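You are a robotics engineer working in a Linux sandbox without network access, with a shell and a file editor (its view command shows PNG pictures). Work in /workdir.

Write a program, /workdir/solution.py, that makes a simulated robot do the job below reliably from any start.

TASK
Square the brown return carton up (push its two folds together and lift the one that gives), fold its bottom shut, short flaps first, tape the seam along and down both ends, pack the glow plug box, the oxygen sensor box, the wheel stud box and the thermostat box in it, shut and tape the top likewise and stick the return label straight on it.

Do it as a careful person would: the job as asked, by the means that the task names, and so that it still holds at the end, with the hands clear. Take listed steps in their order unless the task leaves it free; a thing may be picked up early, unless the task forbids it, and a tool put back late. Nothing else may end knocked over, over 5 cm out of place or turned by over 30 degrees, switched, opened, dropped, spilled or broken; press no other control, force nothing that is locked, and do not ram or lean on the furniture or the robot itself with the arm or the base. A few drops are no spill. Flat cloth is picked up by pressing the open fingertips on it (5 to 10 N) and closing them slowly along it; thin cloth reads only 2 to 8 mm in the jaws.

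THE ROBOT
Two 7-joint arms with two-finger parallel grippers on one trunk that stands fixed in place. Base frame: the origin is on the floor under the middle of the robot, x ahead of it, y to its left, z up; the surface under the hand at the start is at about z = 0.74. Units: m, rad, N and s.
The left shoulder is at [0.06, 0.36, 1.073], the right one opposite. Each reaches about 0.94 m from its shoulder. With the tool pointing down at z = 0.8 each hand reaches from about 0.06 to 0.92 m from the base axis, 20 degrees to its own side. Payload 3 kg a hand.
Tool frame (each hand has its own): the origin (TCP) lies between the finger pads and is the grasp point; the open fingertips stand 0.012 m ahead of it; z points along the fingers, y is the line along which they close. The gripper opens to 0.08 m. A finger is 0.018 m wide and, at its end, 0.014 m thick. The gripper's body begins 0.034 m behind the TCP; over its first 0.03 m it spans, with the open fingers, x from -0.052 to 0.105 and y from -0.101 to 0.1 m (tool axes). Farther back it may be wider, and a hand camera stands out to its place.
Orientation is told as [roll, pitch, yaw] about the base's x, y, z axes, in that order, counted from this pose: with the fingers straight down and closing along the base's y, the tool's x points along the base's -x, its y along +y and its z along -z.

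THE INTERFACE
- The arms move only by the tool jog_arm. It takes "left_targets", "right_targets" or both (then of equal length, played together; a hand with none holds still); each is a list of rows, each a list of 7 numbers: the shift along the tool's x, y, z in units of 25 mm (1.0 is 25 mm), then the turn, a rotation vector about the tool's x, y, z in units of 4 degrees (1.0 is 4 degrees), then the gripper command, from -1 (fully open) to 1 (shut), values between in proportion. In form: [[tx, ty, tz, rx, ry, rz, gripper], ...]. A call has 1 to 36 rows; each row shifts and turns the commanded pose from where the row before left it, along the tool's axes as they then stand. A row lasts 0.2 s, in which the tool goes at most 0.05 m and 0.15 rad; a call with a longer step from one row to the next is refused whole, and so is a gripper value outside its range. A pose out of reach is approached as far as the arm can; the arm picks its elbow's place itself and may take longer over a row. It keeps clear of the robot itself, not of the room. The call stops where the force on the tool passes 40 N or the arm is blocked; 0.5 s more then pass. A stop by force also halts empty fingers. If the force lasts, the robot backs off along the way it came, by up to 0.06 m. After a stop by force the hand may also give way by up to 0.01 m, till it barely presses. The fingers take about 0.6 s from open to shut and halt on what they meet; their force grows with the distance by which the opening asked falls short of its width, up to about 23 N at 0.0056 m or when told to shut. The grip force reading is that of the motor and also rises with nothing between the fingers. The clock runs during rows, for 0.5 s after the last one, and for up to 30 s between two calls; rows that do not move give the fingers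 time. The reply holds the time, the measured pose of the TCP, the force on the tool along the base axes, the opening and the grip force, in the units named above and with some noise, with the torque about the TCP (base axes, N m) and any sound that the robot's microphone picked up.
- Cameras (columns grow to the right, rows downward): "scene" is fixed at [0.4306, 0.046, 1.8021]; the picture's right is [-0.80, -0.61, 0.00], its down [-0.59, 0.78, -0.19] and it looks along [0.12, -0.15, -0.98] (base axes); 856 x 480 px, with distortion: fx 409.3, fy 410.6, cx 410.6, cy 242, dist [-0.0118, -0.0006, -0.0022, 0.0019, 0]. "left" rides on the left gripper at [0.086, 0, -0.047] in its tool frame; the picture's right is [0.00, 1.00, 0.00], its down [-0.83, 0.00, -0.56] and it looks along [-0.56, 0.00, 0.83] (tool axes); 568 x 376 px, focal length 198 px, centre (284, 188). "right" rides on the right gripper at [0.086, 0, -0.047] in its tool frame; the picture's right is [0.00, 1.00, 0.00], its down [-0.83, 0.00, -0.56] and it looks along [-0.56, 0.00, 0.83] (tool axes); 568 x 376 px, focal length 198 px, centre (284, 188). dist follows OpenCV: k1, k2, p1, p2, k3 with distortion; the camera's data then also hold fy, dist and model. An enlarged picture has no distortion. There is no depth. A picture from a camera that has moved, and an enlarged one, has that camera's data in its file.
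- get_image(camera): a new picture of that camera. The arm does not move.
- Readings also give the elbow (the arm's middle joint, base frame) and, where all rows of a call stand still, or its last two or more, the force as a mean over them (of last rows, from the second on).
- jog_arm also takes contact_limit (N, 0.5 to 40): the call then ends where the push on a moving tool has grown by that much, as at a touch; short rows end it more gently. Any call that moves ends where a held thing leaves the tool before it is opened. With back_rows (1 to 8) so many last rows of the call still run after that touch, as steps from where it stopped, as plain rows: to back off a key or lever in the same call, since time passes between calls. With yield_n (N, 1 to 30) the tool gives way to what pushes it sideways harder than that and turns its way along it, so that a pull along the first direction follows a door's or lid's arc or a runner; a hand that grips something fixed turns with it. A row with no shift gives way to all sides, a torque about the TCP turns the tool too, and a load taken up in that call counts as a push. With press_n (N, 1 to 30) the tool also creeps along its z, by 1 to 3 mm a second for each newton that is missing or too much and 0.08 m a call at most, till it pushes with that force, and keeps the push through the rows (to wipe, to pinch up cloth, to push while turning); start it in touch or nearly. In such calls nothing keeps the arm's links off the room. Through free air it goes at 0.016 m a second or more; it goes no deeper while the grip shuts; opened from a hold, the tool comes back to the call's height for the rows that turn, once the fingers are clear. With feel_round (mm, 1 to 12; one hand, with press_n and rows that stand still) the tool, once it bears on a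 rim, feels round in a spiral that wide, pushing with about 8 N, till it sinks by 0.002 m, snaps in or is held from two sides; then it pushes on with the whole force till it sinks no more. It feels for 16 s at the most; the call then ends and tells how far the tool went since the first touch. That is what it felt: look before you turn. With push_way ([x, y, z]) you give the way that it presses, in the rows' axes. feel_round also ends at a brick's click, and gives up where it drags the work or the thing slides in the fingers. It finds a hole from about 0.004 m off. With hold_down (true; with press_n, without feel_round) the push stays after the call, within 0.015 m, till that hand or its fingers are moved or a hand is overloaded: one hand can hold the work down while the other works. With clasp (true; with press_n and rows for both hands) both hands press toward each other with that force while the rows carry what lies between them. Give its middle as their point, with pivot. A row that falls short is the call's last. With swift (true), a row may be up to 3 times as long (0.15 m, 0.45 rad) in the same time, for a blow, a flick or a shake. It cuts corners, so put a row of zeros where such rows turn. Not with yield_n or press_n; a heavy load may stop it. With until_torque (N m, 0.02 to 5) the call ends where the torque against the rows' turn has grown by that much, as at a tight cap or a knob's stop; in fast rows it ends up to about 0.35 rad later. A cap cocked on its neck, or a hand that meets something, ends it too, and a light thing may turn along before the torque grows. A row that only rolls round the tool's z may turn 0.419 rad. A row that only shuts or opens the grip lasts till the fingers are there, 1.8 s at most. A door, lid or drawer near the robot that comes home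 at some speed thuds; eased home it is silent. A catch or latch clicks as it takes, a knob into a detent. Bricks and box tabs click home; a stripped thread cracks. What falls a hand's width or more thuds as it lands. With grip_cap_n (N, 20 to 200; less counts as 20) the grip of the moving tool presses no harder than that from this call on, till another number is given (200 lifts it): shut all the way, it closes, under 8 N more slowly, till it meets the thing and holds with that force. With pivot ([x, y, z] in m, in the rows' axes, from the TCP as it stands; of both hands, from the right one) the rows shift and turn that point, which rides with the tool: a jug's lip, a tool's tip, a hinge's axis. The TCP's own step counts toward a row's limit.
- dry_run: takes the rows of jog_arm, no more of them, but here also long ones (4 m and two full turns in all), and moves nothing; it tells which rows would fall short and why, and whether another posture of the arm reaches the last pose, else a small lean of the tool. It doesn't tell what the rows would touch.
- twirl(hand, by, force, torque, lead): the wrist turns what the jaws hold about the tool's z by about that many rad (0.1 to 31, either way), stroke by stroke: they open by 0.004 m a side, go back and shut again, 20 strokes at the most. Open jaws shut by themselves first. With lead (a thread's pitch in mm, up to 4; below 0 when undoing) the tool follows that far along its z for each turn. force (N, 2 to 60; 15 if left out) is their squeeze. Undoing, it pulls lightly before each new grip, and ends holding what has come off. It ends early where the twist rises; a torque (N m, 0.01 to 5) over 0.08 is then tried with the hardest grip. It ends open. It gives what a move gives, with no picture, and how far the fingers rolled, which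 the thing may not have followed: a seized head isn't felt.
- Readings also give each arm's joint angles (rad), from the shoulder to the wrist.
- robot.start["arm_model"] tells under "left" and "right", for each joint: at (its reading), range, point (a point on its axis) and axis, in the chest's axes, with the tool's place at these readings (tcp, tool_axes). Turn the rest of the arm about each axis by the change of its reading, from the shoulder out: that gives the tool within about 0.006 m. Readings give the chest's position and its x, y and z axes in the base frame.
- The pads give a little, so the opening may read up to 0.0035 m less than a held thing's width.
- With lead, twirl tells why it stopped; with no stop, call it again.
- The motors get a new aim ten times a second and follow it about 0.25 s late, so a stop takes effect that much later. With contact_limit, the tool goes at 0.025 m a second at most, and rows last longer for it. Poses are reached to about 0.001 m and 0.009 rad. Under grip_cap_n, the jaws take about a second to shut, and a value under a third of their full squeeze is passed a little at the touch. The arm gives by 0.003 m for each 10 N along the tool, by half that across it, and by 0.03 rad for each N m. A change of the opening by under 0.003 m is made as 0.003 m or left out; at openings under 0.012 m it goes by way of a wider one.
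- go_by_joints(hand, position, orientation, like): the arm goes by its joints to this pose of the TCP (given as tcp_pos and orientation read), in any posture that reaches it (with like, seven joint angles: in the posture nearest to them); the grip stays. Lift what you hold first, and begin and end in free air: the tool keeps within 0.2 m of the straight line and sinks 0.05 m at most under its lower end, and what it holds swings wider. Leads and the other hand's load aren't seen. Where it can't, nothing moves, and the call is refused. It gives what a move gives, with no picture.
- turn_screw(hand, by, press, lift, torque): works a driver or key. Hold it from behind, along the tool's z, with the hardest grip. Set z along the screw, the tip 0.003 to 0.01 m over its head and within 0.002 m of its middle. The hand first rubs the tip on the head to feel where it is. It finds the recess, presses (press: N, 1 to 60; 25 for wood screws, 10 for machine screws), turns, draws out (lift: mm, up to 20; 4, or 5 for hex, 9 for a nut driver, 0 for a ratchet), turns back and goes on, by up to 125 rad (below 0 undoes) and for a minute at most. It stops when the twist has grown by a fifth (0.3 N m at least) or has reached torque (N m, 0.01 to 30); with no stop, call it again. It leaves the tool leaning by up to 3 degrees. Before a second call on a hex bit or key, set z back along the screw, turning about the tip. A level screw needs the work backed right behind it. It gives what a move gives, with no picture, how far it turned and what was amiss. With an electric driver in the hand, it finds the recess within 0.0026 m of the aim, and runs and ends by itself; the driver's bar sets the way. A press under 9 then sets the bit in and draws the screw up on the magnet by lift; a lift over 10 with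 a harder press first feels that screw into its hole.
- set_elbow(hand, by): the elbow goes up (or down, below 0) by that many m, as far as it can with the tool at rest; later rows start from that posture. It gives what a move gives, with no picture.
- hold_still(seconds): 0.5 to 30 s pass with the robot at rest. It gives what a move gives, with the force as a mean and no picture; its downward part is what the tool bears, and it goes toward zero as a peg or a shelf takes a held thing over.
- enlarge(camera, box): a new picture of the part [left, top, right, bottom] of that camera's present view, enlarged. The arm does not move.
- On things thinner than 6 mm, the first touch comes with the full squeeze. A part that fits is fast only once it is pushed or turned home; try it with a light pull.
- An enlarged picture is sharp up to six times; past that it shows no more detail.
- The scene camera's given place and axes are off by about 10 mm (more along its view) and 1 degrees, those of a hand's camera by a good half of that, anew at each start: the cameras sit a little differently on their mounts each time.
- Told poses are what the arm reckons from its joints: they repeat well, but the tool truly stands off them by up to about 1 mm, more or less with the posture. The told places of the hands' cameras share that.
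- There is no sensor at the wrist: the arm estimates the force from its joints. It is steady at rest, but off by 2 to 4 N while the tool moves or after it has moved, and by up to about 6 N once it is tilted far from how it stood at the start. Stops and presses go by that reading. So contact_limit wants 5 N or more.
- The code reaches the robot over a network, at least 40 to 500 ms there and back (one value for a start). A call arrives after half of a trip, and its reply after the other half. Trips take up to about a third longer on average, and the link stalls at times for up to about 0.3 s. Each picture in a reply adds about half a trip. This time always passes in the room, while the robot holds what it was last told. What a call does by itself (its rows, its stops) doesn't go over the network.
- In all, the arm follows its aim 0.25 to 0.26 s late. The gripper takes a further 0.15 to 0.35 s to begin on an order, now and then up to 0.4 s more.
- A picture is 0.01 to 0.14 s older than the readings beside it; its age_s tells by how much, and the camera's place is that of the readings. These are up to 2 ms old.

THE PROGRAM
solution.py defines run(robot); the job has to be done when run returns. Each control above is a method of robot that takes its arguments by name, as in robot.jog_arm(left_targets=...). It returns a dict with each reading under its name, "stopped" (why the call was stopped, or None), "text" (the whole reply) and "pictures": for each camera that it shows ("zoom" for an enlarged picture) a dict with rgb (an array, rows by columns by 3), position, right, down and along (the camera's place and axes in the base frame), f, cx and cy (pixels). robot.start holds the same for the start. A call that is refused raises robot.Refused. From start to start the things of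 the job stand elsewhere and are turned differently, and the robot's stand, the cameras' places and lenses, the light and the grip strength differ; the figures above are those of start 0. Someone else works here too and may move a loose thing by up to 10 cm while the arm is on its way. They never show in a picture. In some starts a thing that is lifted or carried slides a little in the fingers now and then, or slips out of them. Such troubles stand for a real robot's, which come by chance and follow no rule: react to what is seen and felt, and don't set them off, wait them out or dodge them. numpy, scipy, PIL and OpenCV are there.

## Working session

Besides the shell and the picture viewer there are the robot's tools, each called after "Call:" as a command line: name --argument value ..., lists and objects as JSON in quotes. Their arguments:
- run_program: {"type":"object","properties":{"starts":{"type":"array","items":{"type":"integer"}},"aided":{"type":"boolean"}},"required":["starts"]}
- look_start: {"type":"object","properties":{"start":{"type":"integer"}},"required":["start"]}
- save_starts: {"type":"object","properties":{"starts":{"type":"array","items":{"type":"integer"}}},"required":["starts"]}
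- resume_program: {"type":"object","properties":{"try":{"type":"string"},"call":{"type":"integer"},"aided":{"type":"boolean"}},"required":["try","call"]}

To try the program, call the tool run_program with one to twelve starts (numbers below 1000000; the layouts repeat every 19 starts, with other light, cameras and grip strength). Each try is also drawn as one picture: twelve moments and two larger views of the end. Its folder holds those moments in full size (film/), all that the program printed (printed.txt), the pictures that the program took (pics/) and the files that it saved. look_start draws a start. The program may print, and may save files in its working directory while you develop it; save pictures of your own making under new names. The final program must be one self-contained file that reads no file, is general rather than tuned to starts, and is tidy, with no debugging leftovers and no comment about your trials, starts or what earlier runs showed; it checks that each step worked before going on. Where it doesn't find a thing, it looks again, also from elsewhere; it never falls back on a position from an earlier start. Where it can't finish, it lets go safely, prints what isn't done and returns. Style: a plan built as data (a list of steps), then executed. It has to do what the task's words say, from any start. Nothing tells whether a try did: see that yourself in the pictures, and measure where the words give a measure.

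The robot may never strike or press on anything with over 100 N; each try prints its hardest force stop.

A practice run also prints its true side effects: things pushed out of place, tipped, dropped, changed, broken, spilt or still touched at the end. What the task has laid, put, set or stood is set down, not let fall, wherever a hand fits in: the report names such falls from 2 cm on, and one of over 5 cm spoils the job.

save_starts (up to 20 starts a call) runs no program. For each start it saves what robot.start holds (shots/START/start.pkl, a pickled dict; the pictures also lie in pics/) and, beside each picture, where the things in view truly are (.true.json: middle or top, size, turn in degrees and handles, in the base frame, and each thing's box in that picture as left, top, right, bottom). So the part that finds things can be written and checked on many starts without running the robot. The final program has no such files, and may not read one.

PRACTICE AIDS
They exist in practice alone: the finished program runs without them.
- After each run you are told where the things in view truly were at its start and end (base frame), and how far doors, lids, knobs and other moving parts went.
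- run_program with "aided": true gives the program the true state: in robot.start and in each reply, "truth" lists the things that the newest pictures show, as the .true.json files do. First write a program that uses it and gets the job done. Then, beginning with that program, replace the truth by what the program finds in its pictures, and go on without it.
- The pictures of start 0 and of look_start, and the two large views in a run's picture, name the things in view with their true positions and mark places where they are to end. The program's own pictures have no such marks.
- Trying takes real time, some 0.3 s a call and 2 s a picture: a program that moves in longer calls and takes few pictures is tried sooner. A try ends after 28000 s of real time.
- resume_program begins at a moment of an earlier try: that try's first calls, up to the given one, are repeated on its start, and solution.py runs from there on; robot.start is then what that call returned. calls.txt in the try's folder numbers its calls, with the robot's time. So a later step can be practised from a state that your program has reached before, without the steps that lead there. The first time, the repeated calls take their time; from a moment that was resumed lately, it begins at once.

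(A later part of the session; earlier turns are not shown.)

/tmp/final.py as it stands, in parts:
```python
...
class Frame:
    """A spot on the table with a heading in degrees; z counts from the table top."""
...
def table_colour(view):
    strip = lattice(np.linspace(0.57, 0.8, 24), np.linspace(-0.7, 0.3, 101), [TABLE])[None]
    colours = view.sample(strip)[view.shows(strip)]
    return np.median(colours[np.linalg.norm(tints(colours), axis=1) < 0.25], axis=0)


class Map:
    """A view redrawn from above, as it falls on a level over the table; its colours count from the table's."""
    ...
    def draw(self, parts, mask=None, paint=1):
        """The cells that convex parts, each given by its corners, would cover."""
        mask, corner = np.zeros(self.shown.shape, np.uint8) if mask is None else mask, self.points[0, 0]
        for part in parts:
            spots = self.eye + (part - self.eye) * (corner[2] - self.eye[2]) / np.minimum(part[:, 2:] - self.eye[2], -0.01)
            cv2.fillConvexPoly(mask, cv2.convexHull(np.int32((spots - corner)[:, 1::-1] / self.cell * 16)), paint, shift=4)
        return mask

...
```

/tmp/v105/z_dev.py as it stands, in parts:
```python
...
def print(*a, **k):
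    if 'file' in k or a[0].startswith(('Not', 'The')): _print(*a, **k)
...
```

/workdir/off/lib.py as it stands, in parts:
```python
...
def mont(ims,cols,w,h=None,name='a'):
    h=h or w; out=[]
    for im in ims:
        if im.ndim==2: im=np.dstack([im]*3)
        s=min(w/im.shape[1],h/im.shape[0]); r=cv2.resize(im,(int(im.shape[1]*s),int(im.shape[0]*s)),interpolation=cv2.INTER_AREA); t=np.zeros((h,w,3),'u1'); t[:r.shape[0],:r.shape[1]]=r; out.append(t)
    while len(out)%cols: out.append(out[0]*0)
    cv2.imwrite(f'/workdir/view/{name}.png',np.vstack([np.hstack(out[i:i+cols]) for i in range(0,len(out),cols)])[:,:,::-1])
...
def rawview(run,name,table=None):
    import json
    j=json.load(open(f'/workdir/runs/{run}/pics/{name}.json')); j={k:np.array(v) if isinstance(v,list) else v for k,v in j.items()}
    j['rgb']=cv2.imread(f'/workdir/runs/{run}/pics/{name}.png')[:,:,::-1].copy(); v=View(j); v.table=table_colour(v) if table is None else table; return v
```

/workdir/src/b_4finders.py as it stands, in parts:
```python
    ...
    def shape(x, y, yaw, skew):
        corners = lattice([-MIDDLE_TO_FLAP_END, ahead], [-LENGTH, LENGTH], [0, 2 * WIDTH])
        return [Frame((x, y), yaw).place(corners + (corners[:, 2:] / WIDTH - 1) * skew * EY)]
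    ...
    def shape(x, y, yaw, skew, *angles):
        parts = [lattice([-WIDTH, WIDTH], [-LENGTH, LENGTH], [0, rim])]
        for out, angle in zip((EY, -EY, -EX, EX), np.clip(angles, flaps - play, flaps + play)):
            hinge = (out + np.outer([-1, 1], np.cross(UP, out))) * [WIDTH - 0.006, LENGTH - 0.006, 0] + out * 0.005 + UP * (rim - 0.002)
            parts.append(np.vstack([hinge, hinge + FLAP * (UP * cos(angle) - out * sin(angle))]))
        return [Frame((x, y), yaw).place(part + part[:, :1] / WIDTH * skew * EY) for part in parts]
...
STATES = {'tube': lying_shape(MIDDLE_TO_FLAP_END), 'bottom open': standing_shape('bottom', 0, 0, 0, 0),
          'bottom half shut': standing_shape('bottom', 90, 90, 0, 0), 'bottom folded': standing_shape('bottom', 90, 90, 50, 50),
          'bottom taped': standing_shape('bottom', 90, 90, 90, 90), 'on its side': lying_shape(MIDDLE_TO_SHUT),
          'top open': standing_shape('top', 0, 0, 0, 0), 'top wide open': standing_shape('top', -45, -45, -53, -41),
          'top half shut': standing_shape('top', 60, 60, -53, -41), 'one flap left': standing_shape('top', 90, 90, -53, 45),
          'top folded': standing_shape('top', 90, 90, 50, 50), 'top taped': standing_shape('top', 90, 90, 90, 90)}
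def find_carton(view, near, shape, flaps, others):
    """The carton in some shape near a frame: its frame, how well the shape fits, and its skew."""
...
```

```bash
cd /workdir && cat src/c_9plan.py && cat off/lib.py && cat off/m2.py
```

```text
# ---------------------------------------------------------------- the plan

TRIES = 10
Step = namedtuple('Step', 'name action arguments result')
PLAN = [
    Step('check the cameras', calibrate, (), None),
    Step('find the things', survey, (), None),
    Step('choose where to work', lay_out_work, (), None),
    Step('square the carton up', square_up, (), 'tube'),
    Step('stand it bottom up', stand_up, (MIDDLE_TO_FLAP_END,), 'bottom open'),
    Step('fold the short bottom flaps', fold_short_flaps, ('bottom', -25, 150, 10), 'bottom half shut'),
    Step('fold the long bottom flaps', fold_long_bottom_flaps, (), 'bottom folded'),
    Step('tape the bottom', tape, ('bottom',), 'bottom taped'),
    Step('lay the carton on its side', lay_down, (), 'on its side'),
    Step('stand it on its bottom', stand_up, (MIDDLE_TO_SHUT,), 'top open'),
    Step('open the top wide', splay_flaps, (), 'top wide open'),
    *(Step('pack the ' + name, pack, (name,), 'top wide open') for name in BOXES),
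    Step('fold the short top flaps', fold_short_flaps, ('top', -58, 108, 1), 'top half shut'),
    Step('fold the far top flap', fold_far_top_flap, (), 'one flap left'),
    Step('fold the near top flap', fold_near_top_flap, (), 'top folded'),
    Step('tape the top', tape, ('top',), 'top taped'),
    Step('stick the label on', stick_label, (), 'top taped'),
]


def way_out(hand, pose):
    """Up from the work; a hand that lies flat first draws back along its fingers."""
    back = pose.backed(0.05 if pose.R[2, 2] > -cos(40) else 0.0)
    return [back, within_reach(hand, back.at_height(max(back.p[2] - TABLE, 0.33)))]


def let_go(job):
    """Backs the hands out of the work, puts back what they still hold and parks them, the one on its own side first."""
    arms = job.arms
    arms.resync()
    carrying = [hand for hand in job.taken_from if arms.holds(hand)]
    ways = {hand: way_out(hand, arms.aim[hand]) for hand in SIDE if hand not in carrying}
    arms.move(**{hand: arms.aim[hand].opened(arms.gap(hand) + 0.025 if arms.holds(hand) else None) for hand in ways}, must=False)
    if not arms.move(**ways, step=0.02, must=False):
        for hand in 2 * list(ways):
            arms.move(**{hand: ways[hand][-1].moved(EY * 0.04 * SIDE[hand])}, step=0.02, must=False)
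    for hand in carrying:
        set_down(job, hand, job.taken_from.pop(hand), max(arms.aim[hand].p[2] - TABLE, CARRYING[hand]))
    job.taken_from.clear()
    for hand in sorted(SIDE, key=lambda hand: -SIDE[hand] * arms.aim[hand].p[1]):
        arms.straighten(hand)
        park(job, hand)


def carry_out(job, step, before, failures):
    if failures:
        let_go(job)
    if job.gun_away and (failures < 4 or 'top taped' not in job.taped):
        fetch_gun(job)
    if not step.result:
        return step.action(job)
    if failures and before == 'flat':
        locate_blank(job)
    elif failures:
        see_carton(job, before, step.result)
    make_room(job)
    if job.state == before or step.action in (tape, fold_short_flaps, splay_flaps):
        job.arms.straighten(*SIDE)
        step.action(job, *step.arguments)
        see_carton(job, *({before, step.result} - {'flat'}))
    if job.state != step.result:
        raise Trouble('the carton is as it was')


def attempt(job, step):
    before = job.state
    for failures in range(TRIES):
        try:
            carry_out(job, step, before, failures)
            return True
        except (Trouble, job.robot.Refused) as trouble:
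            print(f'{step.name}: {trouble}')
            log('TROUBLE', trouble)
            tired(job, step, trouble)
            snap(job, f'trouble{job.robot.n}', (job.carton or Frame((0.6, -0.1), 0)).at(0, 0, 0.1), 0.7, show=('carton', 'box', 'gun'))
    return False


def run(robot):
    job = Job(robot)
    for number, step in enumerate(PLAN):
        if not attempt(job, step):
            print('Not done: ' + '; '.join(step.name for step in PLAN[number:]))
            try:
                let_go(job)
            except (Trouble, robot.Refused) as trouble:
                print(f'The hands are not parked: {trouble}')
            return
    print('Not done: put the tape gun back' if job.gun_away else 'The carton is packed, taped and labelled.')
import sys, glob, numpy as np
src=''.join(open(f).read()+'\n' for f in ['/workdir/src/a_core.py']+sorted(glob.glob('/workdir/src/b_*.py'))+sorted(glob.glob('/workdir/src/c_*.py')))
keep=log=say=check=check_carton=mark=snap=lambda *a,**k: None
exec(compile(src,'src','exec'))
sys.path.insert(0,'/workdir/dev')
import aik
np.set_printoptions(precision=2,suppress=True,linewidth=200)
def options(hand,pose,n=36):
    Q,m=aik.solve(hand,pose.p,pose.R,n); k=(Q[:,1]>=0)&(Q[:,9]>0.95); return np.c_[Q[k][:,:10],m[k]]
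def best(hand,poses):
    return aik.best_path(hand,[(p.p,p.R) for p in poses])
MIR=np.diag([1.,-1,1])
def asright(hand,pose): return (pose.p,pose.R) if hand=='right' else (MIR@pose.p,MIR@pose.R@MIR)
def options(hand,pose,n=36):
    Q,m=aik.solve('right',*asright(hand,pose),n); k=(Q[:,1]>=0)&(Q[:,9]>0.95); return np.c_[Q[k][:,:10],m[k]]
def best(hand,poses): return aik.best_path('right',[asright(hand,p) for p in poses])
def top(hand,pose):
    o=options(hand,pose,120)
    if not len(o): return None
    return o[np.argmax(np.minimum(o[:,-1],0.5)*0.3+o[:,9])]
import pickle
_M=pickle.load(open('/workdir/shots/0/start.pkl','rb'))['arm_model']
def fk(hand,q,pts=False):
    m=_M[hand]; R=np.eye(3); t=np.zeros(3); P=[]
    for a,p,at,qq in zip(m['axis'],m['point'],m['at'],q):
        a=R@a; p=R@p+t; P.append(p+[0,0,1.073]); Q=turn(a/np.linalg.norm(a)*(qq-at)); R=Q@R; t=Q@(t-p)+p
    po=Pose(R@m['tcp']+t+[0,0,1.073],R@Rotation.from_matrix(np.array(m['tool_axes']).T).as_matrix())
    return (po,np.array(P)) if pts else po
def load(f):
    d=pickle.load(open(f,'rb')); d['pic']['rgb']=cv2.imdecode(d['pic']['rgb'],1); return d
def pics(run): return [load(f) for f in sorted(glob.glob(f'/workdir/runs/{run}*/p0*.pkl'))]
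def mont(ims,cols,w,h=None,name='a'):
    h=h or w; out=[]
    for im in ims:
        if im.ndim==2: im=np.dstack([im]*3)
        s=min(w/im.shape[1],h/im.shape[0]); r=cv2.resize(im,(int(im.shape[1]*s),int(im.shape[0]*s)),interpolation=cv2.INTER_AREA); t=np.zeros((h,w,3),'u1'); t[:r.shape[0],:r.shape[1]]=r; out.append(t)
    while len(out)%cols: out.append(out[0]*0)
    cv2.imwrite(f'/workdir/view/{name}.png',np.vstack([np.hstack(out[i:i+cols]) for i in range(0,len(out),cols)])[:,:,::-1])
def tcp(d,hand): return Pose(d[hand+'_tcp_pos'],Rotation.from_euler('xyz',d[hand+'_orientation']).as_matrix()@DOWN)
def views(run):
    C=pickle.load(open(glob.glob(f'/workdir/runs/{run}*/cal.pkl')[0],'rb')); P=pics(run)
    for d in P: d['view']=View(d['pic'],C[d['kw']['camera']])
    return P
class J: pass
def jobat(run,n):
    fs=sorted((int(f.split('job')[-1][:-4]),f) for f in glob.glob(f'/workdir/runs/{run}/job*.pkl')); f=[f for k,f in fs if k<=n][-1]
    j=Job.__new__(Job)
    for k,v in pickle.load(open(f,'rb')).items(): setattr(j,k,eval(v))
    return j
def viewat(run,n):
    d=load(f'/workdir/runs/{run}/p{n:04d}.pkl'); j=jobat(run,n); return View(d['pic'],*j.cameras[d['kw']['camera']]),j,d
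def outline(view,parts,col=(0,255,0),im=None):
    im=view.rgb.copy() if im is None else im
    for p in parts: cv2.polylines(im,[cv2.convexHull(np.int32(view.pixels(p)*16))],True,col,1,cv2.LINE_AA,4)
    return im
def segs(hand,q):
    po,P=fk(hand,q,True); z=po.R[:,2]
    return {'upper':(P[0],P[2]),'elbow':(P[2],P[3]),'fore':(P[3],P[4]),'wrist':(P[4],po.p-z*0.207),'j7':(po.p-z*0.25,po.p-z*0.1),'palm':(po.p-z*0.06+po.R[:,1]*0.08,po.p-z*0.06-po.R[:,1]*0.08),'cam':(po.p-z*0.065,po.p-z*0.065+po.R[:,0]*0.09)}
def segd(a,b):
    t=np.linspace(0,1,25)[:,None]; A=a[0]+(a[1]-a[0])*t; B=b[0]+(b[1]-b[0])*t
    return np.linalg.norm(A[:,None]-B[None],axis=2).min()
def nearest(ql,qr,n=4):
    L,R=segs('left',ql),segs('right',qr)
    return sorted((round(segd(a,b),3),i,j) for i,a in L.items() for j,b in R.items())[:n]
import json
def truth(s):
    T={}
    for f in glob.glob(f'/workdir/shots/{s}/pics/*.true.json'):
        j=json.load(open(f)); j=j if isinstance(j,list) else j.get('things') or j.get('truth')
        for t in j: T[t['name']]=t
    return T
def rawview(run,name,table=None):
    import json
    j=json.load(open(f'/workdir/runs/{run}/pics/{name}.json')); j={k:np.array(v) if isinstance(v,list) else v for k,v in j.items()}
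    j['rgb']=cv2.imread(f'/workdir/runs/{run}/pics/{name}.png')[:,:,::-1].copy(); v=View(j); v.table=table_colour(v) if table is None else table; return v
exec(open('/workdir/off/lib.py').read())
fit=Map.fit; last=[]
def f(self,*a,**k):
    r=fit(self,*a,**k); last[:]=[r]; return r
Map.fit=f
t=rawview('110_start275','015_right').table
for n in (562,585,598,630,644,676,689,723,758,791,804,836,850,874):
    v=rawview('110_start275',f'{n}_right',t); print(n,end=' ')
    for s in ('top open','top wide open'):
        find_carton(v,Frame((0.58,-0.2),7),*STATES[s],[]); val,sh=last[0]; print(s,np.int32(val[:2]*1000),round(val[2]),np.int32(val[4:]),'%.3f'%sh,end=' | ')
    print()
```

View /workdir/runs/113_start302/film.png

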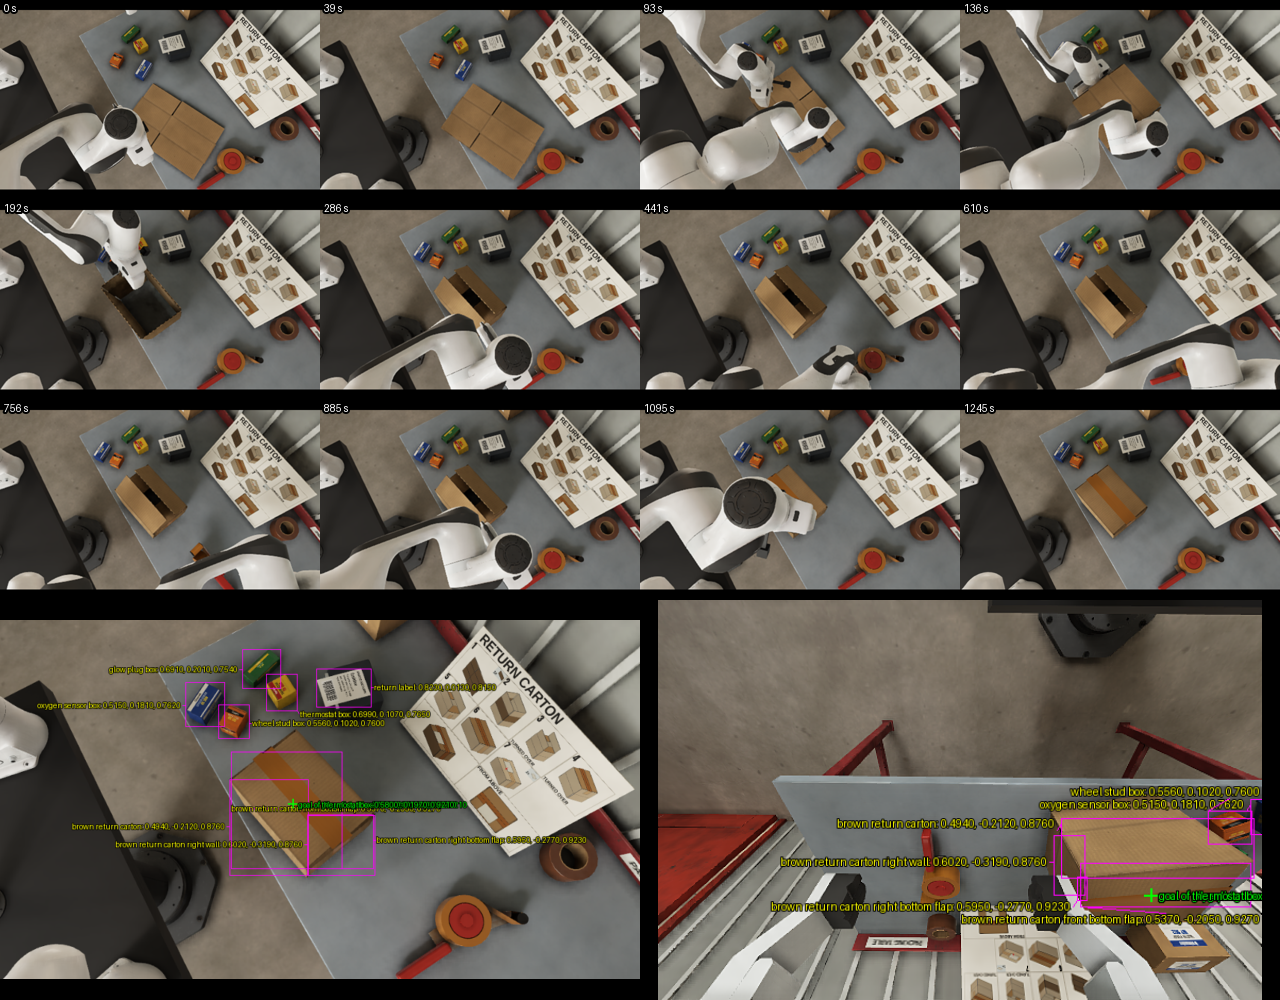

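```bash
cd /workdir && cat src/c_1survey.py
```

```text
# ---------------------------------------------------------------- looking round

CALIBRATION = {'left': ((0.55, 0.25, 0.45, 40, 12), (0.45, 0.35, 0.45, -5, 0), (0.55, 0.2, 0.45, -45, 12), (0.55, 0.14, 0.35, -15, 25), (0.52, 0.2, 0.45, 0, 15)),
               'right': ((0.55, -0.5, 0.45, -30, 12), (0.45, -0.6, 0.45, 15, 0), (0.55, -0.45, 0.45, 50, 12), (0.55, -0.36, 0.35, 20, 25), (0.52, -0.5, 0.45, 0, 15))}
CARTON_VIEWS = ((0.56, 0, 5), (0.5, 65, -15), (0.56, -35, 10), (0.5, 35, -10))
SEARCH = {'left': ((0.13, 0), (0.25, -35), (-0.08, 0), (0.05, 30), (-0.25, -20)), 'right': ((-0.25, 0), (-0.55, 0), (-0.7, 25), (-0.4, -30), (0.0, 20))}


class Job:
    """The robot and what is known about the things so far."""

    def __init__(self, robot):
        self.robot, self.arms = robot, Arms(robot)
        self.cameras, self.ends = {}, {}
        self.front = self.poster = self.label = self.gun = None
        self.blank = self.blank_goal = self.station = self.lying_place = self.carton = None
        self.state, self.gun_away, self.label_laid = 'flat', False, False
        self.boxes, self.taken_from, self.taped = {}, {}, set()

    def fixtures(self):
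        """What has to stay where it is."""
        blocks = [Block(self.label.shifted(0.026, 0), (0.12, 0.118, FEEDER_HEIGHT)), Block(self.label, (0.114, 0.076, FEEDER_HEIGHT))]
        blocks += [Block(self.gun.shifted(x, y), size) for x, y, size in GUN_PARTS if not self.gun_away]
        return blocks + [self.poster] * bool(self.poster)

    def things(self, *but):
        return self.fixtures() + [box for name, box in self.boxes.items() if name not in but]


def bring(job, height=0.36, **goals):
    away = {hand: goal for hand, goal in goals.items() if np.linalg.norm(job.arms.aim[hand].p - goal.p) > 0.003}
    if away:
        job.arms.travel(height, **away)


def park(job, *hands):
    bring(job, **{hand: PARK[hand] for hand in hands or SIDE})


def look(job, hand):
    return View(job.robot.get_image(camera=hand)['pictures'][hand], *job.cameras[hand])


def look_at(job, hand, *lookout):
    """A picture of a spot with one hand, the other being out of its way."""
    park(job, *(other for other in SIDE if other != hand))
    bring(job, **{hand: lookout_pose(hand, *lookout)})
    return look(job, hand)


def close_up(job, hand, view, spot, reach):
    """An enlarged picture of the part of a view that lies about a spot."""
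    middle, half = view.pixels(spot), view.focal * reach / ((spot - view.eye) @ view.R[:, 2])
    box = np.clip([middle - half, middle + half], 0, view.size)
    part = View(job.robot.enlarge(camera=hand, box=[int(v) for v in box.ravel()])['pictures']['zoom'], *job.cameras[hand])
    points = grid(spot, EX, EY, reach, reach / 20)
    shared = view.shows(points) & part.shows(points)
    part.table = view.table * (part.sample(points)[shared].sum() + 1) / (view.sample(points)[shared].sum() + 1)
    return part


def calibrate(job):
    """Takes pictures from several sides, to learn how the cameras sit on the hands and where the table's edges are."""
    arms, shots, fronts = job.arms, {hand: [] for hand in SIDE}, []
    for places in zip(*CALIBRATION.values()):
        arms.travel(0.33, **{hand: Pose([x, y, TABLE + z], upright(yaw, pitch), OPEN) for hand, (x, y, z, yaw, pitch) in zip(SIDE, places)})
        for hand in SIDE:
            shots[hand].append((job.robot.get_image(camera=hand)['pictures'][hand], arms.pose(hand).opened(OPEN)))
    for hand, side in SIDE.items():
        correction, agreeing = camera_correction(shots[hand])
        log(hand, agreeing, end=' ')
        if agreeing < 25:
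            raise Trouble(f'the pictures of the {hand} camera do not fit together')
        view = View(shots[hand][-1][0], correction)
        view.table = table_colour(view)
        job.cameras[hand] = correction, view.table
        front, job.ends[hand] = find_table(view, side)
        fronts.append(front)
    job.front = float(np.mean(fronts))


def locate(job, name, hand, last, spots, find, reach):
    """Looks for a thing where it last was, and then from several places over the table."""
    lookouts = [(np.array([job.front + 0.22, y, TABLE]), 0.52, yaw) for y, yaw in SEARCH[hand]]
    for lookout in lookouts if last is None else [(last, 0.32 + reach / 2), *lookouts]:
        view = look_at(job, hand, *lookout)
        for spot in sorted(spots(view), key=lambda spot: np.linalg.norm(spot - lookout[0])):
            found = find(close_up(job, hand, view, spot, reach), spot)
            if found:
                check(job, name, found, lookout[1:] if len(lookout) > 2 and last is not None else '')
                return found
    raise Trouble(f'the {name} is nowhere to be seen')


def locate_box(job, name):
    """Finds a box on the table, or strikes it off the list if it is in the carton."""
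    if job.state == 'top wide open':
        park(job, 'right')
        bring(job, 0.25, left=inside_pose(job.carton, -0.05, 0, 0.25, 25, gap=OPEN))
        if shows_inside(look(job, 'left'), job.carton, name):
            check(job, name, job.carton, 'packed')
            del job.boxes[name]
            return
    last = job.boxes[name].frame.o if name in job.boxes else None
    job.boxes[name] = locate(job, name, 'left', last, lambda view: spots_of(view, 0.04, 0.0007, 0.009, box_colour(name)),
                             lambda view, spot: find_box(view, name, spot), 0.1)


def locate_label(job):
    job.label = locate(job, 'return label', 'left', job.label and job.label.at(0, 0, FEEDER_HEIGHT),
                       lambda view: spots_of(view, FEEDER_HEIGHT, 0.005, 0.012, paper), find_label_on_feeder, 0.12)


def locate_gun(job):
    job.gun = locate(job, 'tape gun', 'right', job.gun and job.gun.o, hub_spots, find_gun, 0.22)


def locate_blank(job):
    job.blank = locate(job, 'flat carton', 'right', job.blank and job.blank.at(0, -0.085),
                       lambda view: spots_of(view, 0.01, 0.05, 0.2, bare_board), find_blank, 0.26)


def survey(job):
    locate_label(job)
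    for name in BOXES:
        locate_box(job, name)
    job.poster = find_poster(look_at(job, 'right', np.array([job.front + 0.35, job.ends['left'] - 0.63, TABLE]), 0.52, 0, 5), job.front)
    locate_blank(job)
    locate_gun(job)


def agree(one, other, period=360, play=1.0):
    return np.linalg.norm(one.o - other.o) < 0.008 * play and abs(wrap(one.yaw - other.yaw, period)) < 7 * play


def see_carton(job, *states):
    """Finds the carton, in whichever of the states fits best, and looks anew for boxes that are no longer where they were."""
    totals, places = dict.fromkeys(states, 0.0), {}
    for height, yaw, steepest in CARTON_VIEWS:
        bring(job, right=lookout_pose('right', job.carton.at(0, 0, 0.15), height, job.carton.yaw + yaw, steepest),
              left=lookout_pose('left', np.array([job.front + 0.2, 0.24, TABLE]), 0.5) if job.boxes else PARK['left'])
        view = look(job, 'right')
        for state in totals:
            carton, share, skew = find_carton(view, job.carton, *STATES[state], job.things())
            check_carton(job, state, carton, share, skew)
            totals[state] += share
            if share > 0.9 and abs(skew) < 0.014:
                places.setdefault(state, carton)
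        best, *others = sorted(totals, key=totals.get, reverse=True)
        if best in places and all(totals[best] > totals[other] + 0.012 for other in others):
            job.carton, job.state = places[best], best
            check_carton(job, best)
            return notice_changes(job)
    raise Trouble('the carton does not have the shape that it should')


def notice_changes(job):
    view = look(job, 'left') if job.boxes else None
    for name, box in list(job.boxes.items()):
        seen = find_box(view, name, box.frame.o, least=0.7)
        if view.shows(box.corners()).all() and not (seen and agree(seen.frame, box.frame, 90, 1.6)):
            log('changed', name)
            locate_box(job, name)
    park(job)
```

```bash
cd /workdir && cat src/b_3sight.py && grep -n "STATES" -A22 src/b_4finders.py | head -150
```

```text
# ---------------------------------------------------------------- cameras

class View:
    """A hand camera's picture, its told place and axes corrected by a shift and a turn, with the colour that the table has in it."""

    def __init__(self, picture, correction=np.zeros(6), table=None):
        self.rgb, self.table = picture['rgb'], table
        told = np.column_stack([picture['right'], picture['down'], picture['along']])
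        self.eye, self.R = picture['position'] + told @ correction[:3], told @ turn(correction[3:])
        self.focal, self.centre = picture['f'], np.array([picture['cx'], picture['cy']]) - 0.5
        self.size = np.array(self.rgb.shape[1::-1])

    def slopes(self, points):
        seen = (points - self.eye) @ self.R
        return np.clip(seen[..., :2] / np.maximum(seen[..., 2:], 1e-3), -3, 3)

    def pixels(self, points):
        return self.slopes(points) * self.focal + self.centre

    def rays(self, pixels):
        rays = np.column_stack([(pixels - self.centre) / self.focal, np.ones(len(pixels))]) @ self.R.T
        return rays / np.linalg.norm(rays, axis=1, keepdims=True)

    def shows(self, points):
        """Whether the points are in the picture and not behind the hand's own open fingers."""
        pixels, (across, ahead) = self.pixels(points), np.moveaxis(self.slopes(points), -1, 0)
        hidden = (ahead > 0.75) | (ahead > 0.28) & (np.abs(across) > 0.36) & (np.abs(across) < 0.45 + ahead)
        return ((pixels >= 0) & (pixels <= self.size - 1)).all(axis=-1) & ~hidden

    def sample(self, points):
        """The colours at a grid of points."""
        return cv2.remap(self.rgb, self.pixels(points).astype(np.float32), None, cv2.INTER_LINEAR).astype(np.float32)


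def grid(origin, along, across, reach, cell):
    """A square grid of points about the origin."""
    ticks = np.arange(-round(reach / cell), round(reach / cell) + 1) * cell
    return origin + ticks[:, None, None] * along + ticks[None, :, None] * across


PAD = [(0, 12), (8.3, 12), (8.3, -4.5), (0, -4.5)]
FINGER = [(8.3, 12), (13.2, 12), (13.2, -4.5), (21, -15), (14.5, -15), (7.5, -4.5), (8.3, -4.5)]


def find_finger(view, pose, side):
    """Looks for the black pad in one of the hand's own white fingers; gives a point on it and its pixel."""
    cell, half = 0.0003, 73
    pattern = np.zeros((2 * half + 1,) * 2, np.float32)
    for shape, shade in ((PAD, -1), (FINGER, 1)):
        cv2.fillPoly(pattern, [np.int32((np.array(shape) * [side, 1] * 0.001 / cell + half) * 16)], shade, shift=4)
    counted = np.where(pattern != 0, 1, 0.4 * cv2.dilate(np.abs(pattern), np.ones((17, 1)))).astype(np.float32)
    face = pose.p + pose.R @ [0.0075, side * pose.gap / 2, -0.001]
    points = grid(face, pose.R[:, 2], pose.R[:, 1], 0.05, cell)
    shades = np.log(view.sample(points).mean(axis=2) + 20)
    match = np.nan_to_num(cv2.matchTemplate(shades, pattern, cv2.TM_CCOEFF_NORMED, mask=counted), posinf=0)
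    row, column = np.unravel_index(match.argmax(), match.shape)
    to_edge = pose.R[:, 1] * side * 0.008
    return face + to_edge, view.pixels(points[row + half, column + half] + to_edge)


def matching_spots(pictures):
    """For each two pictures, the pixels at which they show the same small features."""
    sift = cv2.SIFT_create(contrastThreshold=0.02, enable_precise_upscale=True)
    features = [(picture, *sift.detectAndCompute(cv2.cvtColor(picture['rgb'], cv2.COLOR_RGB2GRAY), None)) for picture in pictures]
    for (one, spots, looks), (other, other_spots, other_looks) in combinations(features, 2):
        pixels = np.array([(spots[best.queryIdx].pt, other_spots[best.trainIdx].pt) for best, second
                           in cv2.BFMatcher().knnMatch(looks, other_looks, k=2) if best.distance < 0.7 * second.distance]).reshape(-1, 2, 2)
        yield one, other, pixels[np.linalg.norm(pixels[:, 0] - pixels[:, 1], axis=1) > 4]


def camera_correction(shots):
    """The shift and turn of a camera that put its fingers where it sees them and make the rays to matching features meet, and how many do."""
    pairs, correction = list(matching_spots([picture for picture, _ in shots])), np.zeros(6)

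    def ray_misses(correction):
        for one, other, pixels in pairs:
            one, other = View(one, correction), View(other, correction)
            normals = np.cross(other.eye - one.eye, one.rays(pixels[:, 0]))
            yield from (normals * other.rays(pixels[:, 1])).sum(axis=1) / np.linalg.norm(normals, axis=1) * one.focal

    def misses(correction, fingers, tolerance):
        off = [(View(shots[0][0], correction).pixels(point) - pixel) / 0.05 for point, pixel in fingers]
        return np.concatenate(off + [correction[:3] / 0.008, correction[3:] / (0.6 * D), np.arctan(np.fromiter(ray_misses(correction), float) / tolerance)])

    for tolerance in (2.0, 0.7):
        sightings = [[find_finger(View(picture, correction), pose, side) for picture, pose in shots] for side in (1, -1)]
        fingers = [(seen[0][0], np.median([pixel for _, pixel in seen], axis=0)) for seen in sightings]
        correction = least_squares(misses, correction, x_scale=0.01, args=(fingers, tolerance)).x
    return correction, sum(abs(miss) < 0.6 for miss in ray_misses(correction))


Colour = namedtuple('Colour', 'hue spread strength')
COLOURS = {'glow plug box': Colour(-140, 25, 0.3), 'oxygen sensor box': Colour(122, 23, 0.33), 'wheel stud box': Colour(-46, 16, 0.72),
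           'thermostat box': Colour(-78, 10, 0.7), 'red': Colour(-7, 14, 0.65), 'tape': Colour(-57, 15, 0.78), 'board': Colour(-55, 17, 0.33)}


def tints(rgb):
    """The logarithms of red and of blue over green."""
    shades = np.log(rgb + 4)
    return shades[..., ::2] - shades[..., 1:2]


def table_colour(view):
    strip = lattice(np.linspace(0.57, 0.8, 24), np.linspace(-0.7, 0.3, 101), [TABLE])[None]
    colours = view.sample(strip)[view.shows(strip)]
    return np.median(colours[np.linalg.norm(tints(colours), axis=1) < 0.25], axis=0)


class Map:
    """A view redrawn from above, as it falls on a level over the table; its colours count from the table's."""

    def __init__(self, view, middle, height, reach, cell):
        self.eye, self.cell = view.eye, cell
        self.points = grid(np.array([middle[0], middle[1], TABLE + height]), EX, EY, reach, cell)
        self.shown = view.shows(self.points)
        rgb = cv2.GaussianBlur(view.sample(self.points), (0, 0), 0.7)
        self.tint, self.light = tints(rgb) - tints(view.table), rgb.mean(axis=2) / view.table.mean()
        self.strength = np.linalg.norm(self.tint, axis=2)

    def coloured(self, name, strictness=1.0):
        colour = COLOURS[name]
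        hue = np.arctan2(self.tint[..., 1], self.tint[..., 0]) / D
        return (np.abs(wrap(hue - colour.hue)) < colour.spread) & (self.strength > colour.strength * strictness) & self.shown

    def smoothed(self, mask, how, width):
        brush = cv2.getStructuringElement(cv2.MORPH_ELLIPSE, (2 * round(width / self.cell / 2) + 1,) * 2)
        return cv2.morphologyEx(np.uint8(mask), how, brush) > 0

    def patches(self, mask, least, convex=False):
        """The connected parts of a mask that have at least that area, with their holes filled, the largest first."""
        found = cv2.findContours(np.uint8(mask), cv2.RETR_EXTERNAL, cv2.CHAIN_APPROX_SIMPLE)[0]
        found = sorted((c for c in found if cv2.contourArea(c) * self.cell ** 2 > least), key=cv2.contourArea, reverse=True)
        return [cv2.fillPoly(np.zeros(mask.shape, np.uint8), [cv2.convexHull(c) if convex else c], 1) > 0 for c in found]

    def rectangle(self, patch):
        """The middle of the rectangle round a patch and the heading of its long side."""
        (x, y), (a, b), yaw = cv2.minAreaRect(np.float32(self.points[patch][:, :2]))
        return x, y, yaw + 90 * (b > a)

    def draw(self, parts, mask=None, paint=1):
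        """The cells that convex parts, each given by its corners, would cover."""
        mask, corner = np.zeros(self.shown.shape, np.uint8) if mask is None else mask, self.points[0, 0]
        for part in parts:
            spots = self.eye + (part - self.eye) * (corner[2] - self.eye[2]) / np.minimum(part[:, 2:] - self.eye[2], -0.01)
            cv2.fillConvexPoly(mask, cv2.convexHull(np.int32((spots - corner)[:, 1::-1] / self.cell * 16)), paint, shift=4)
        return mask

    def fit(self, patch, shape, guess, steps):
        """The values that make a shape cover the patch best, and the share that both then have in common."""
        seen, shown = np.uint8(patch & self.shown), np.uint8(self.shown)

        def misfit(values):
            drawn = self.draw(shape(*values)) & shown
            return 1 - cv2.countNonZero(drawn & seen) / max(1, cv2.countNonZero(drawn | seen))

        values = descend(misfit, guess, steps)
        return values, 1 - misfit(values)


def descend(misfit, values, steps):
    for scale in (1, 0.4, -0.2):
        simplex = np.vstack([values, values + np.diag(steps) * scale])
        values = minimize(misfit, values, method='Nelder-Mead', options=dict(initial_simplex=simplex, xatol=1, fatol=3e-5)).x
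    return values


228:STATES = {'tube': lying_shape(MIDDLE_TO_FLAP_END), 'bottom open': standing_shape('bottom', 0, 0, 0, 0),
229-          'bottom half shut': standing_shape('bottom', 90, 90, 0, 0), 'bottom folded': standing_shape('bottom', 90, 90, 50, 50),
230-          'bottom taped': standing_shape('bottom', 90, 90, 90, 90), 'on its side': lying_shape(MIDDLE_TO_SHUT),
231-          'top open': standing_shape('top', 0, 0, 0, 0), 'top wide open': standing_shape('top', -45, -45, -53, -41),
232-          'top half shut': standing_shape('top', 60, 60, -53, -41), 'one flap left': standing_shape('top', 90, 90, -53, 45),
233-          'top folded': standing_shape('top', 90, 90, 50, 50), 'top taped': standing_shape('top', 90, 90, 90, 90)}
234-
235-
236-def find_carton(view, near, shape, flaps, others):
237-    """The carton in some shape near a frame: its frame, how well the shape fits, and its skew."""
238-    chart = Map(view, near.o, 0.15, 0.36, 0.0015)
239-    board = chart.smoothed(chart.smoothed(chart.coloured('board'), cv2.MORPH_CLOSE, 0.006), cv2.MORPH_OPEN, 0.003)
240-    chart.shown &= ~chart.smoothed(chart.draw([block.corners() for block in others]), cv2.MORPH_DILATE, 0.008)
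241-    for hull in chart.patches(board & chart.shown, 0.015, convex=True)[:1]:
242-        board |= chart.smoothed(hull, cv2.MORPH_DILATE, 0.004) & chart.smoothed(board | (chart.light < 0.5), cv2.MORPH_CLOSE, 0.006) & (chart.light < 0.6)
243-        chart.shown &= ~(hull & chart.smoothed(chart.smoothed(paper(chart), cv2.MORPH_CLOSE, 0.02), cv2.MORPH_DILATE, 0.004))
244-    for patch in chart.patches(chart.smoothed(board & chart.shown, cv2.MORPH_DILATE, 0.009), 0.025)[:1]:
245-        drawn = chart.draw(shape(*near.o[:2], near.yaw, 0, *flaps)) > 0
246-        x, y, _ = near.o + chart.points[patch].mean(axis=0) - chart.points[drawn].mean(axis=0)
247-        values, share = chart.fit(patch, shape, (x, y, near.yaw, 0, *flaps), (0.006, 0.006, 4, 0.004) + (8,) * len(flaps))
248-        return Frame(values, values[2]), share, values[3]
249-    return near, 0.0, 0.0
250-
```

```bash
cd /workdir && ls runs/113_start302/pics/*.png | sed 's/.*\///' | tr '\n' ' '
```

```text
000_left.png 000_right.png 000_scene.png 004_left.png 005_right.png 009_left.png 010_right.png 013_left.png 014_right.png 018_left.png 019_right.png 022_left.png 023_right.png 029_left.png 030_zoom.png 031_left.png 032_zoom.png 033_left.png 034_zoom.png 035_left.png 036_zoom.png 037_zoom.png 038_left.png 039_zoom.png 045_right.png 049_right.png 050_zoom.png 051_right.png 052_zoom.png 059_left.png 074_left.png 075_zoom.png 102_right.png 103_zoom.png 140_right.png 142_left.png 171_right.png 172_left.png 188_right.png 189_left.png 205_right.png 206_left.png 226_right.png 265_right.png 266_zoom.png 269_right.png 270_zoom.png 273_right.png 274_zoom.png 277_right.png 278_zoom.png 298_right.png 299_zoom.png 302_right.png 303_zoom.png 306_right.png 307_zoom.png 311_right.png 312_zoom.png 329_right.png 330_zoom.png 333_right.png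 334_zoom.png 337_right.png 338_zoom.png 341_right.png 342_zoom.png 346_right.png 347_left.png 363_right.png 409_right.png 410_zoom.png 413_right.png 414_zoom.png 417_right.png 418_zoom.png 421_right.png 422_zoom.png 441_right.png 442_zoom.png 446_right.png 447_zoom.png 450_right.png 451_zoom.png 454_right.png 455_zoom.png 458_right.png 459_left.png 476_right.png 512_right.png 513_zoom.png 516_right.png 517_zoom.png 521_right.png 522_zoom.png 525_right.png 526_zoom.png 545_right.png 546_zoom.png 550_right.png 551_zoom.png 554_right.png 555_zoom.png 558_right.png 559_zoom.png 586_right.png 587_zoom.png 590_right.png 591_zoom.png 594_right.png 595_zoom.png 598_right.png 599_zoom.png 618_right.png 619_zoom.png 622_right.png 623_zoom.png 626_right.png 627_zoom.png 630_right.png 631_zoom.png 650_right.png 651_zoom.png 654_right.png 655_zoom.png 658_right.png 659_zoom.png 662_right.png 663_zoom.png 666_right.png 667_left.png 683_right.png 770_right.png 777_right.png 780_right.png 783_right.png 787_right.png 800_right.png 803_right.png 806_right.png 809_right.png 822_right.png 825_right.png 828_right.png 832_right.png 845_right.png 848_right.png 851_right.png 854_right.png 867_right.png 870_right.png 873_right.png 874_left.png 882_right.png 885_right.png 888_right.png 891_right.png 
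```

```bash
cd /workdir && cat > off/m3.py <<'E'
exec(open('/workdir/off/lib.py').read())
fit=Map.fit; last=[]
def f(self,patch,shape,*a,**k):
    r=fit(self,patch,shape,*a,**k); last[:]=[r,self,patch,self.draw(shape(*r[0]))]; return r
Map.fit=f
R='113_start302'
t=rawview(R,'023_right').table; print(t)
ims=[]
for n in (666,770,777,780,783,787,800,803,882,891):
    v=rawview(R,f'{n}_right',t); print(n,end=' ')
    try: print(table_colour(v),end=' ')
    except Exception as e: pass
    for s in ('bottom folded','bottom taped'):
        last[:]=[]
        find_carton(v,Frame((0.58,-0.197),10),*STATES[s],[])
        if last: val,sh=last[0]; print(s,np.int32(val[:2]*1000),round(val[2]),'%.3f'%val[3],np.int32(val[4:]),'%.3f'%sh,end=' | ')
    print()
    if n in (666,777,780,783,787,800):
        ims.append(v.rgb)
        if last: ims.append(np.uint8(np.dstack([last[2]*255,last[3]*255,last[1].shown*80])))
mont(ims,4,400,300)
E
python3 off/m3.py
```

```text
[91. 85. 75.]
666 [83. 77. 68.] bottom folded [ 586 -200] 9 -0.003 [92 96 47 53] 0.965 | bottom taped [ 586 -201] 9 -0.001 [91 94 95 97] 0.942 | 
770 [88. 81. 71.] 
777 [86. 80. 70.] bottom folded [ 586 -202] 9 -0.002 [93 92 61 65] 0.971 | bottom taped [ 587 -202] 10 -0.002 [95 90 95 93] 0.969 | 
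780 [91.  84.5 75. ] bottom folded [ 588 -193] 11 -0.001 [93 92 63 58] 0.908 | bottom taped [ 588 -188] 11 -0.005 [97 97 98 99] 0.901 | 
783 [78.5 71.  62. ] bottom folded [ 581 -202] 10 -0.001 [ 80 105  69  64] 0.960 | bottom taped [ 582 -203] 9 -0.002 [93 91 93 93] 0.965 | 
787 [104.  97.  87.] bottom folded [ 591 -178] 6 -0.021 [106  99  55  63] 0.865 | bottom taped [ 590 -177] 6 -0.022 [100 102 104  99] 0.850 | 
800 [93. 86. 76.] bottom folded [ 587 -202] 9 -0.002 [86 86 70 62] 0.971 | bottom taped [ 587 -202] 9 -0.002 [94 87 95 93] 0.968 | 
803 [103.5  96.   86. ] bottom folded [ 590 -194] 10 -0.000 [91 92 64 60] 0.921 | bottom taped [ 589 -188] 10 -0.004 [ 99  96 101 106] 0.919 | 
882 [93. 86. 76.] bottom folded [ 587 -202] 9 -0.002 [ 90 102  68  63] 0.974 | bottom taped [ 587 -202] 9 -0.002 [96 93 93 94] 0.972 | 
891 [108. 100.  91.] bottom folded [ 590 -176] 6 -0.023 [102 103  56  69] 0.860 | bottom taped [ 590 -182] 7 -0.018 [ 95 109 103 107] 0.850 | 
```

View /workdir/view/a.png

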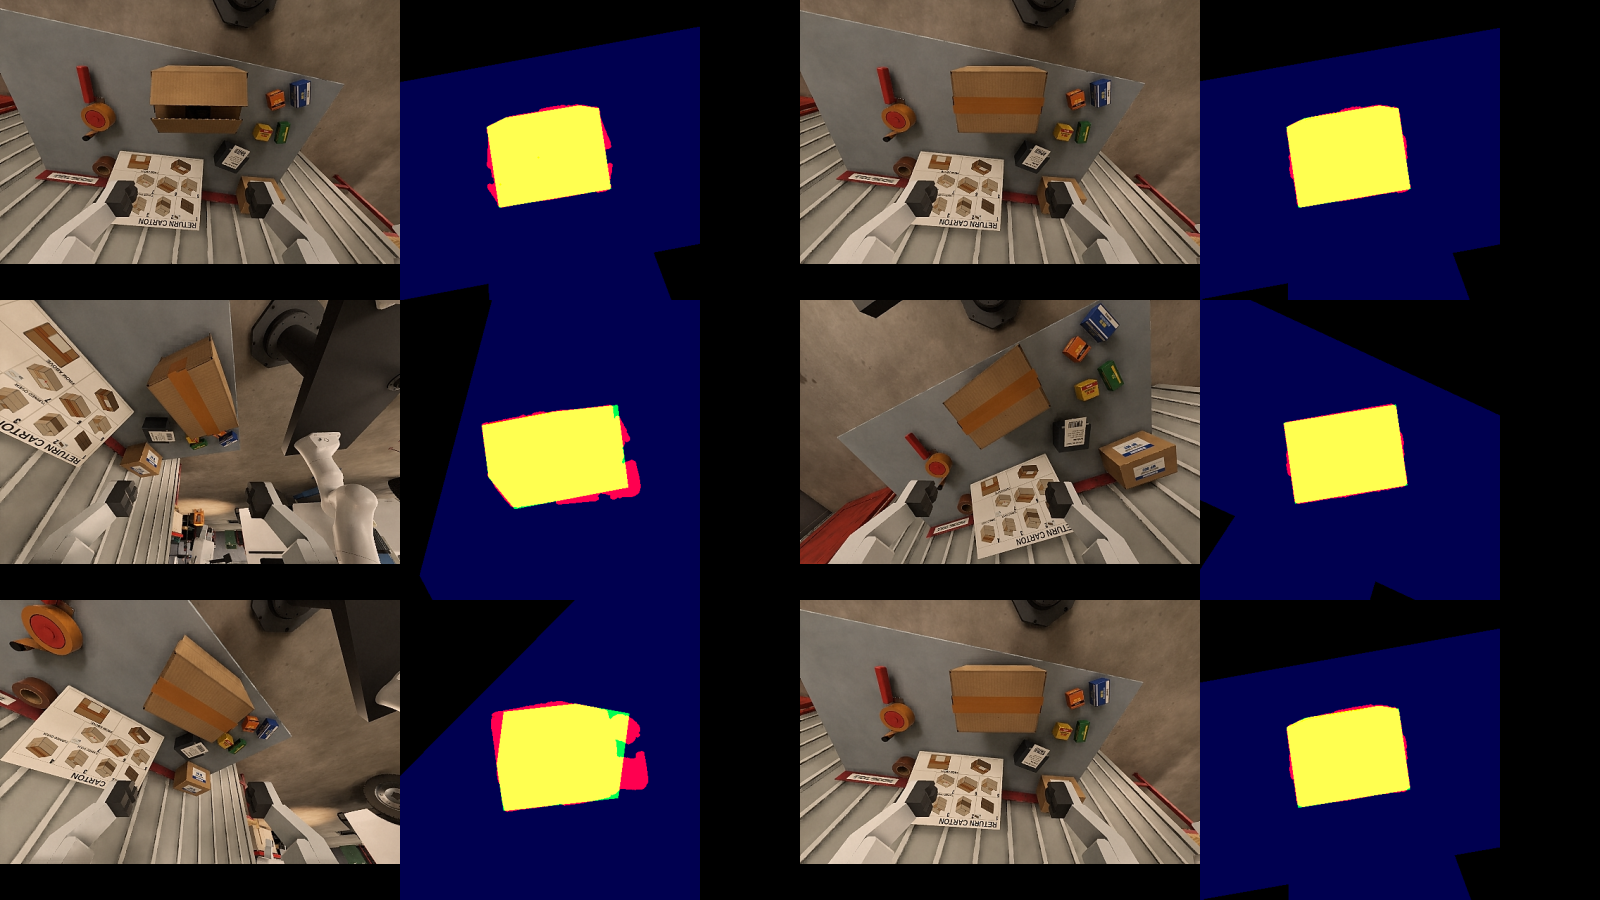

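```bash
cd /workdir && sed -n 185,300p src/b_4finders.py
```

```text
def find_poster(view, front):
    """The large sheet that leans back at the far side of the table."""
    chart = Map(view, WHOLE_TABLE[0], 0, WHOLE_TABLE[1], 0.0025)
    ahead = (np.abs(chart.points[..., 0] - front - 0.45) < 0.2) & (np.abs(chart.points[..., 1] + 0.25) < 0.5)
    for patch in chart.patches(chart.smoothed(paper(chart), cv2.MORPH_OPEN, 0.005) & ahead, 0.012)[:1]:
        points = chart.points[patch]
        left, right = (points[np.argmin(points @ [1, -0.6 * side, 0])] for side in SIDE.values())
        foot = Frame((left + right) / 2, np.arctan2(right[0] - left[0], left[1] - right[1]) / D)
        return Block(foot.shifted(0.1, 0), (0.2, np.linalg.norm(left - right), 0.28), lean=0.38)


def find_table(view, side):
    """How near the table's top comes and how far to that side it goes; the floor is browner than it."""
    chart = Map(view, view.eye, 0, 0.6, 0.005)
    x, y = chart.points[:, 0, 0], chart.points[0, :, 1]
    brown = np.clip(chart.tint @ [1, -1] - 0.09, -0.09, 0.09) * (chart.shown & (chart.strength < 0.33) & (chart.light < 1.5))
    front = x[np.argmax(np.cumsum(brown[:, np.abs(y + 0.2) < 0.45].sum(axis=1) + 0.01)[x < 0.7])]
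    return front, y[::side][np.argmin(np.cumsum(brown[(x > front) & (x < front + 0.25)].sum(axis=0)[::side]))]


def lying_shape(ahead):
    """The carton on its side, open toward the robot, its top face shifted to the left by skew."""
    def shape(x, y, yaw, skew):
        corners = lattice([-MIDDLE_TO_FLAP_END, ahead], [-LENGTH, LENGTH], [0, 2 * WIDTH])
        return [Frame((x, y), yaw).place(corners + (corners[:, 2:] / WIDTH - 1) * skew * EY)]
    return shape, ()


def standing_shape(end, *flaps):
    """The standing carton with its left, right, near and far flap at about these angles, its far wall shifted to the left by skew."""
    rim, play = RIM[end], np.where(np.array(flaps) < 0, 40, 12)

    def shape(x, y, yaw, skew, *angles):
        parts = [lattice([-WIDTH, WIDTH], [-LENGTH, LENGTH], [0, rim])]
        for out, angle in zip((EY, -EY, -EX, EX), np.clip(angles, flaps - play, flaps + play)):
            hinge = (out + np.outer([-1, 1], np.cross(UP, out))) * [WIDTH - 0.006, LENGTH - 0.006, 0] + out * 0.005 + UP * (rim - 0.002)
            parts.append(np.vstack([hinge, hinge + FLAP * (UP * cos(angle) - out * sin(angle))]))
        return [Frame((x, y), yaw).place(part + part[:, :1] / WIDTH * skew * EY) for part in parts]
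    return shape, flaps


STATES = {'tube': lying_shape(MIDDLE_TO_FLAP_END), 'bottom open': standing_shape('bottom', 0, 0, 0, 0),
          'bottom half shut': standing_shape('bottom', 90, 90, 0, 0), 'bottom folded': standing_shape('bottom', 90, 90, 50, 50),
          'bottom taped': standing_shape('bottom', 90, 90, 90, 90), 'on its side': lying_shape(MIDDLE_TO_SHUT),
          'top open': standing_shape('top', 0, 0, 0, 0), 'top wide open': standing_shape('top', -45, -45, -53, -41),
          'top half shut': standing_shape('top', 60, 60, -53, -41), 'one flap left': standing_shape('top', 90, 90, -53, 45),
          'top folded': standing_shape('top', 90, 90, 50, 50), 'top taped': standing_shape('top', 90, 90, 90, 90)}


def find_carton(view, near, shape, flaps, others):
    """The carton in some shape near a frame: its frame, how well the shape fits, and its skew."""
    chart = Map(view, near.o, 0.15, 0.36, 0.0015)
    board = chart.smoothed(chart.smoothed(chart.coloured('board'), cv2.MORPH_CLOSE, 0.006), cv2.MORPH_OPEN, 0.003)
    chart.shown &= ~chart.smoothed(chart.draw([block.corners() for block in others]), cv2.MORPH_DILATE, 0.008)
    for hull in chart.patches(board & chart.shown, 0.015, convex=True)[:1]:
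        board |= chart.smoothed(hull, cv2.MORPH_DILATE, 0.004) & chart.smoothed(board | (chart.light < 0.5), cv2.MORPH_CLOSE, 0.006) & (chart.light < 0.6)
        chart.shown &= ~(hull & chart.smoothed(chart.smoothed(paper(chart), cv2.MORPH_CLOSE, 0.02), cv2.MORPH_DILATE, 0.004))
    for patch in chart.patches(chart.smoothed(board & chart.shown, cv2.MORPH_DILATE, 0.009), 0.025)[:1]:
        drawn = chart.draw(shape(*near.o[:2], near.yaw, 0, *flaps)) > 0
        x, y, _ = near.o + chart.points[patch].mean(axis=0) - chart.points[drawn].mean(axis=0)
        values, share = chart.fit(patch, shape, (x, y, near.yaw, 0, *flaps), (0.006, 0.006, 4, 0.004) + (8,) * len(flaps))
        return Frame(values, values[2]), share, values[3]
    return near, 0.0, 0.0
```

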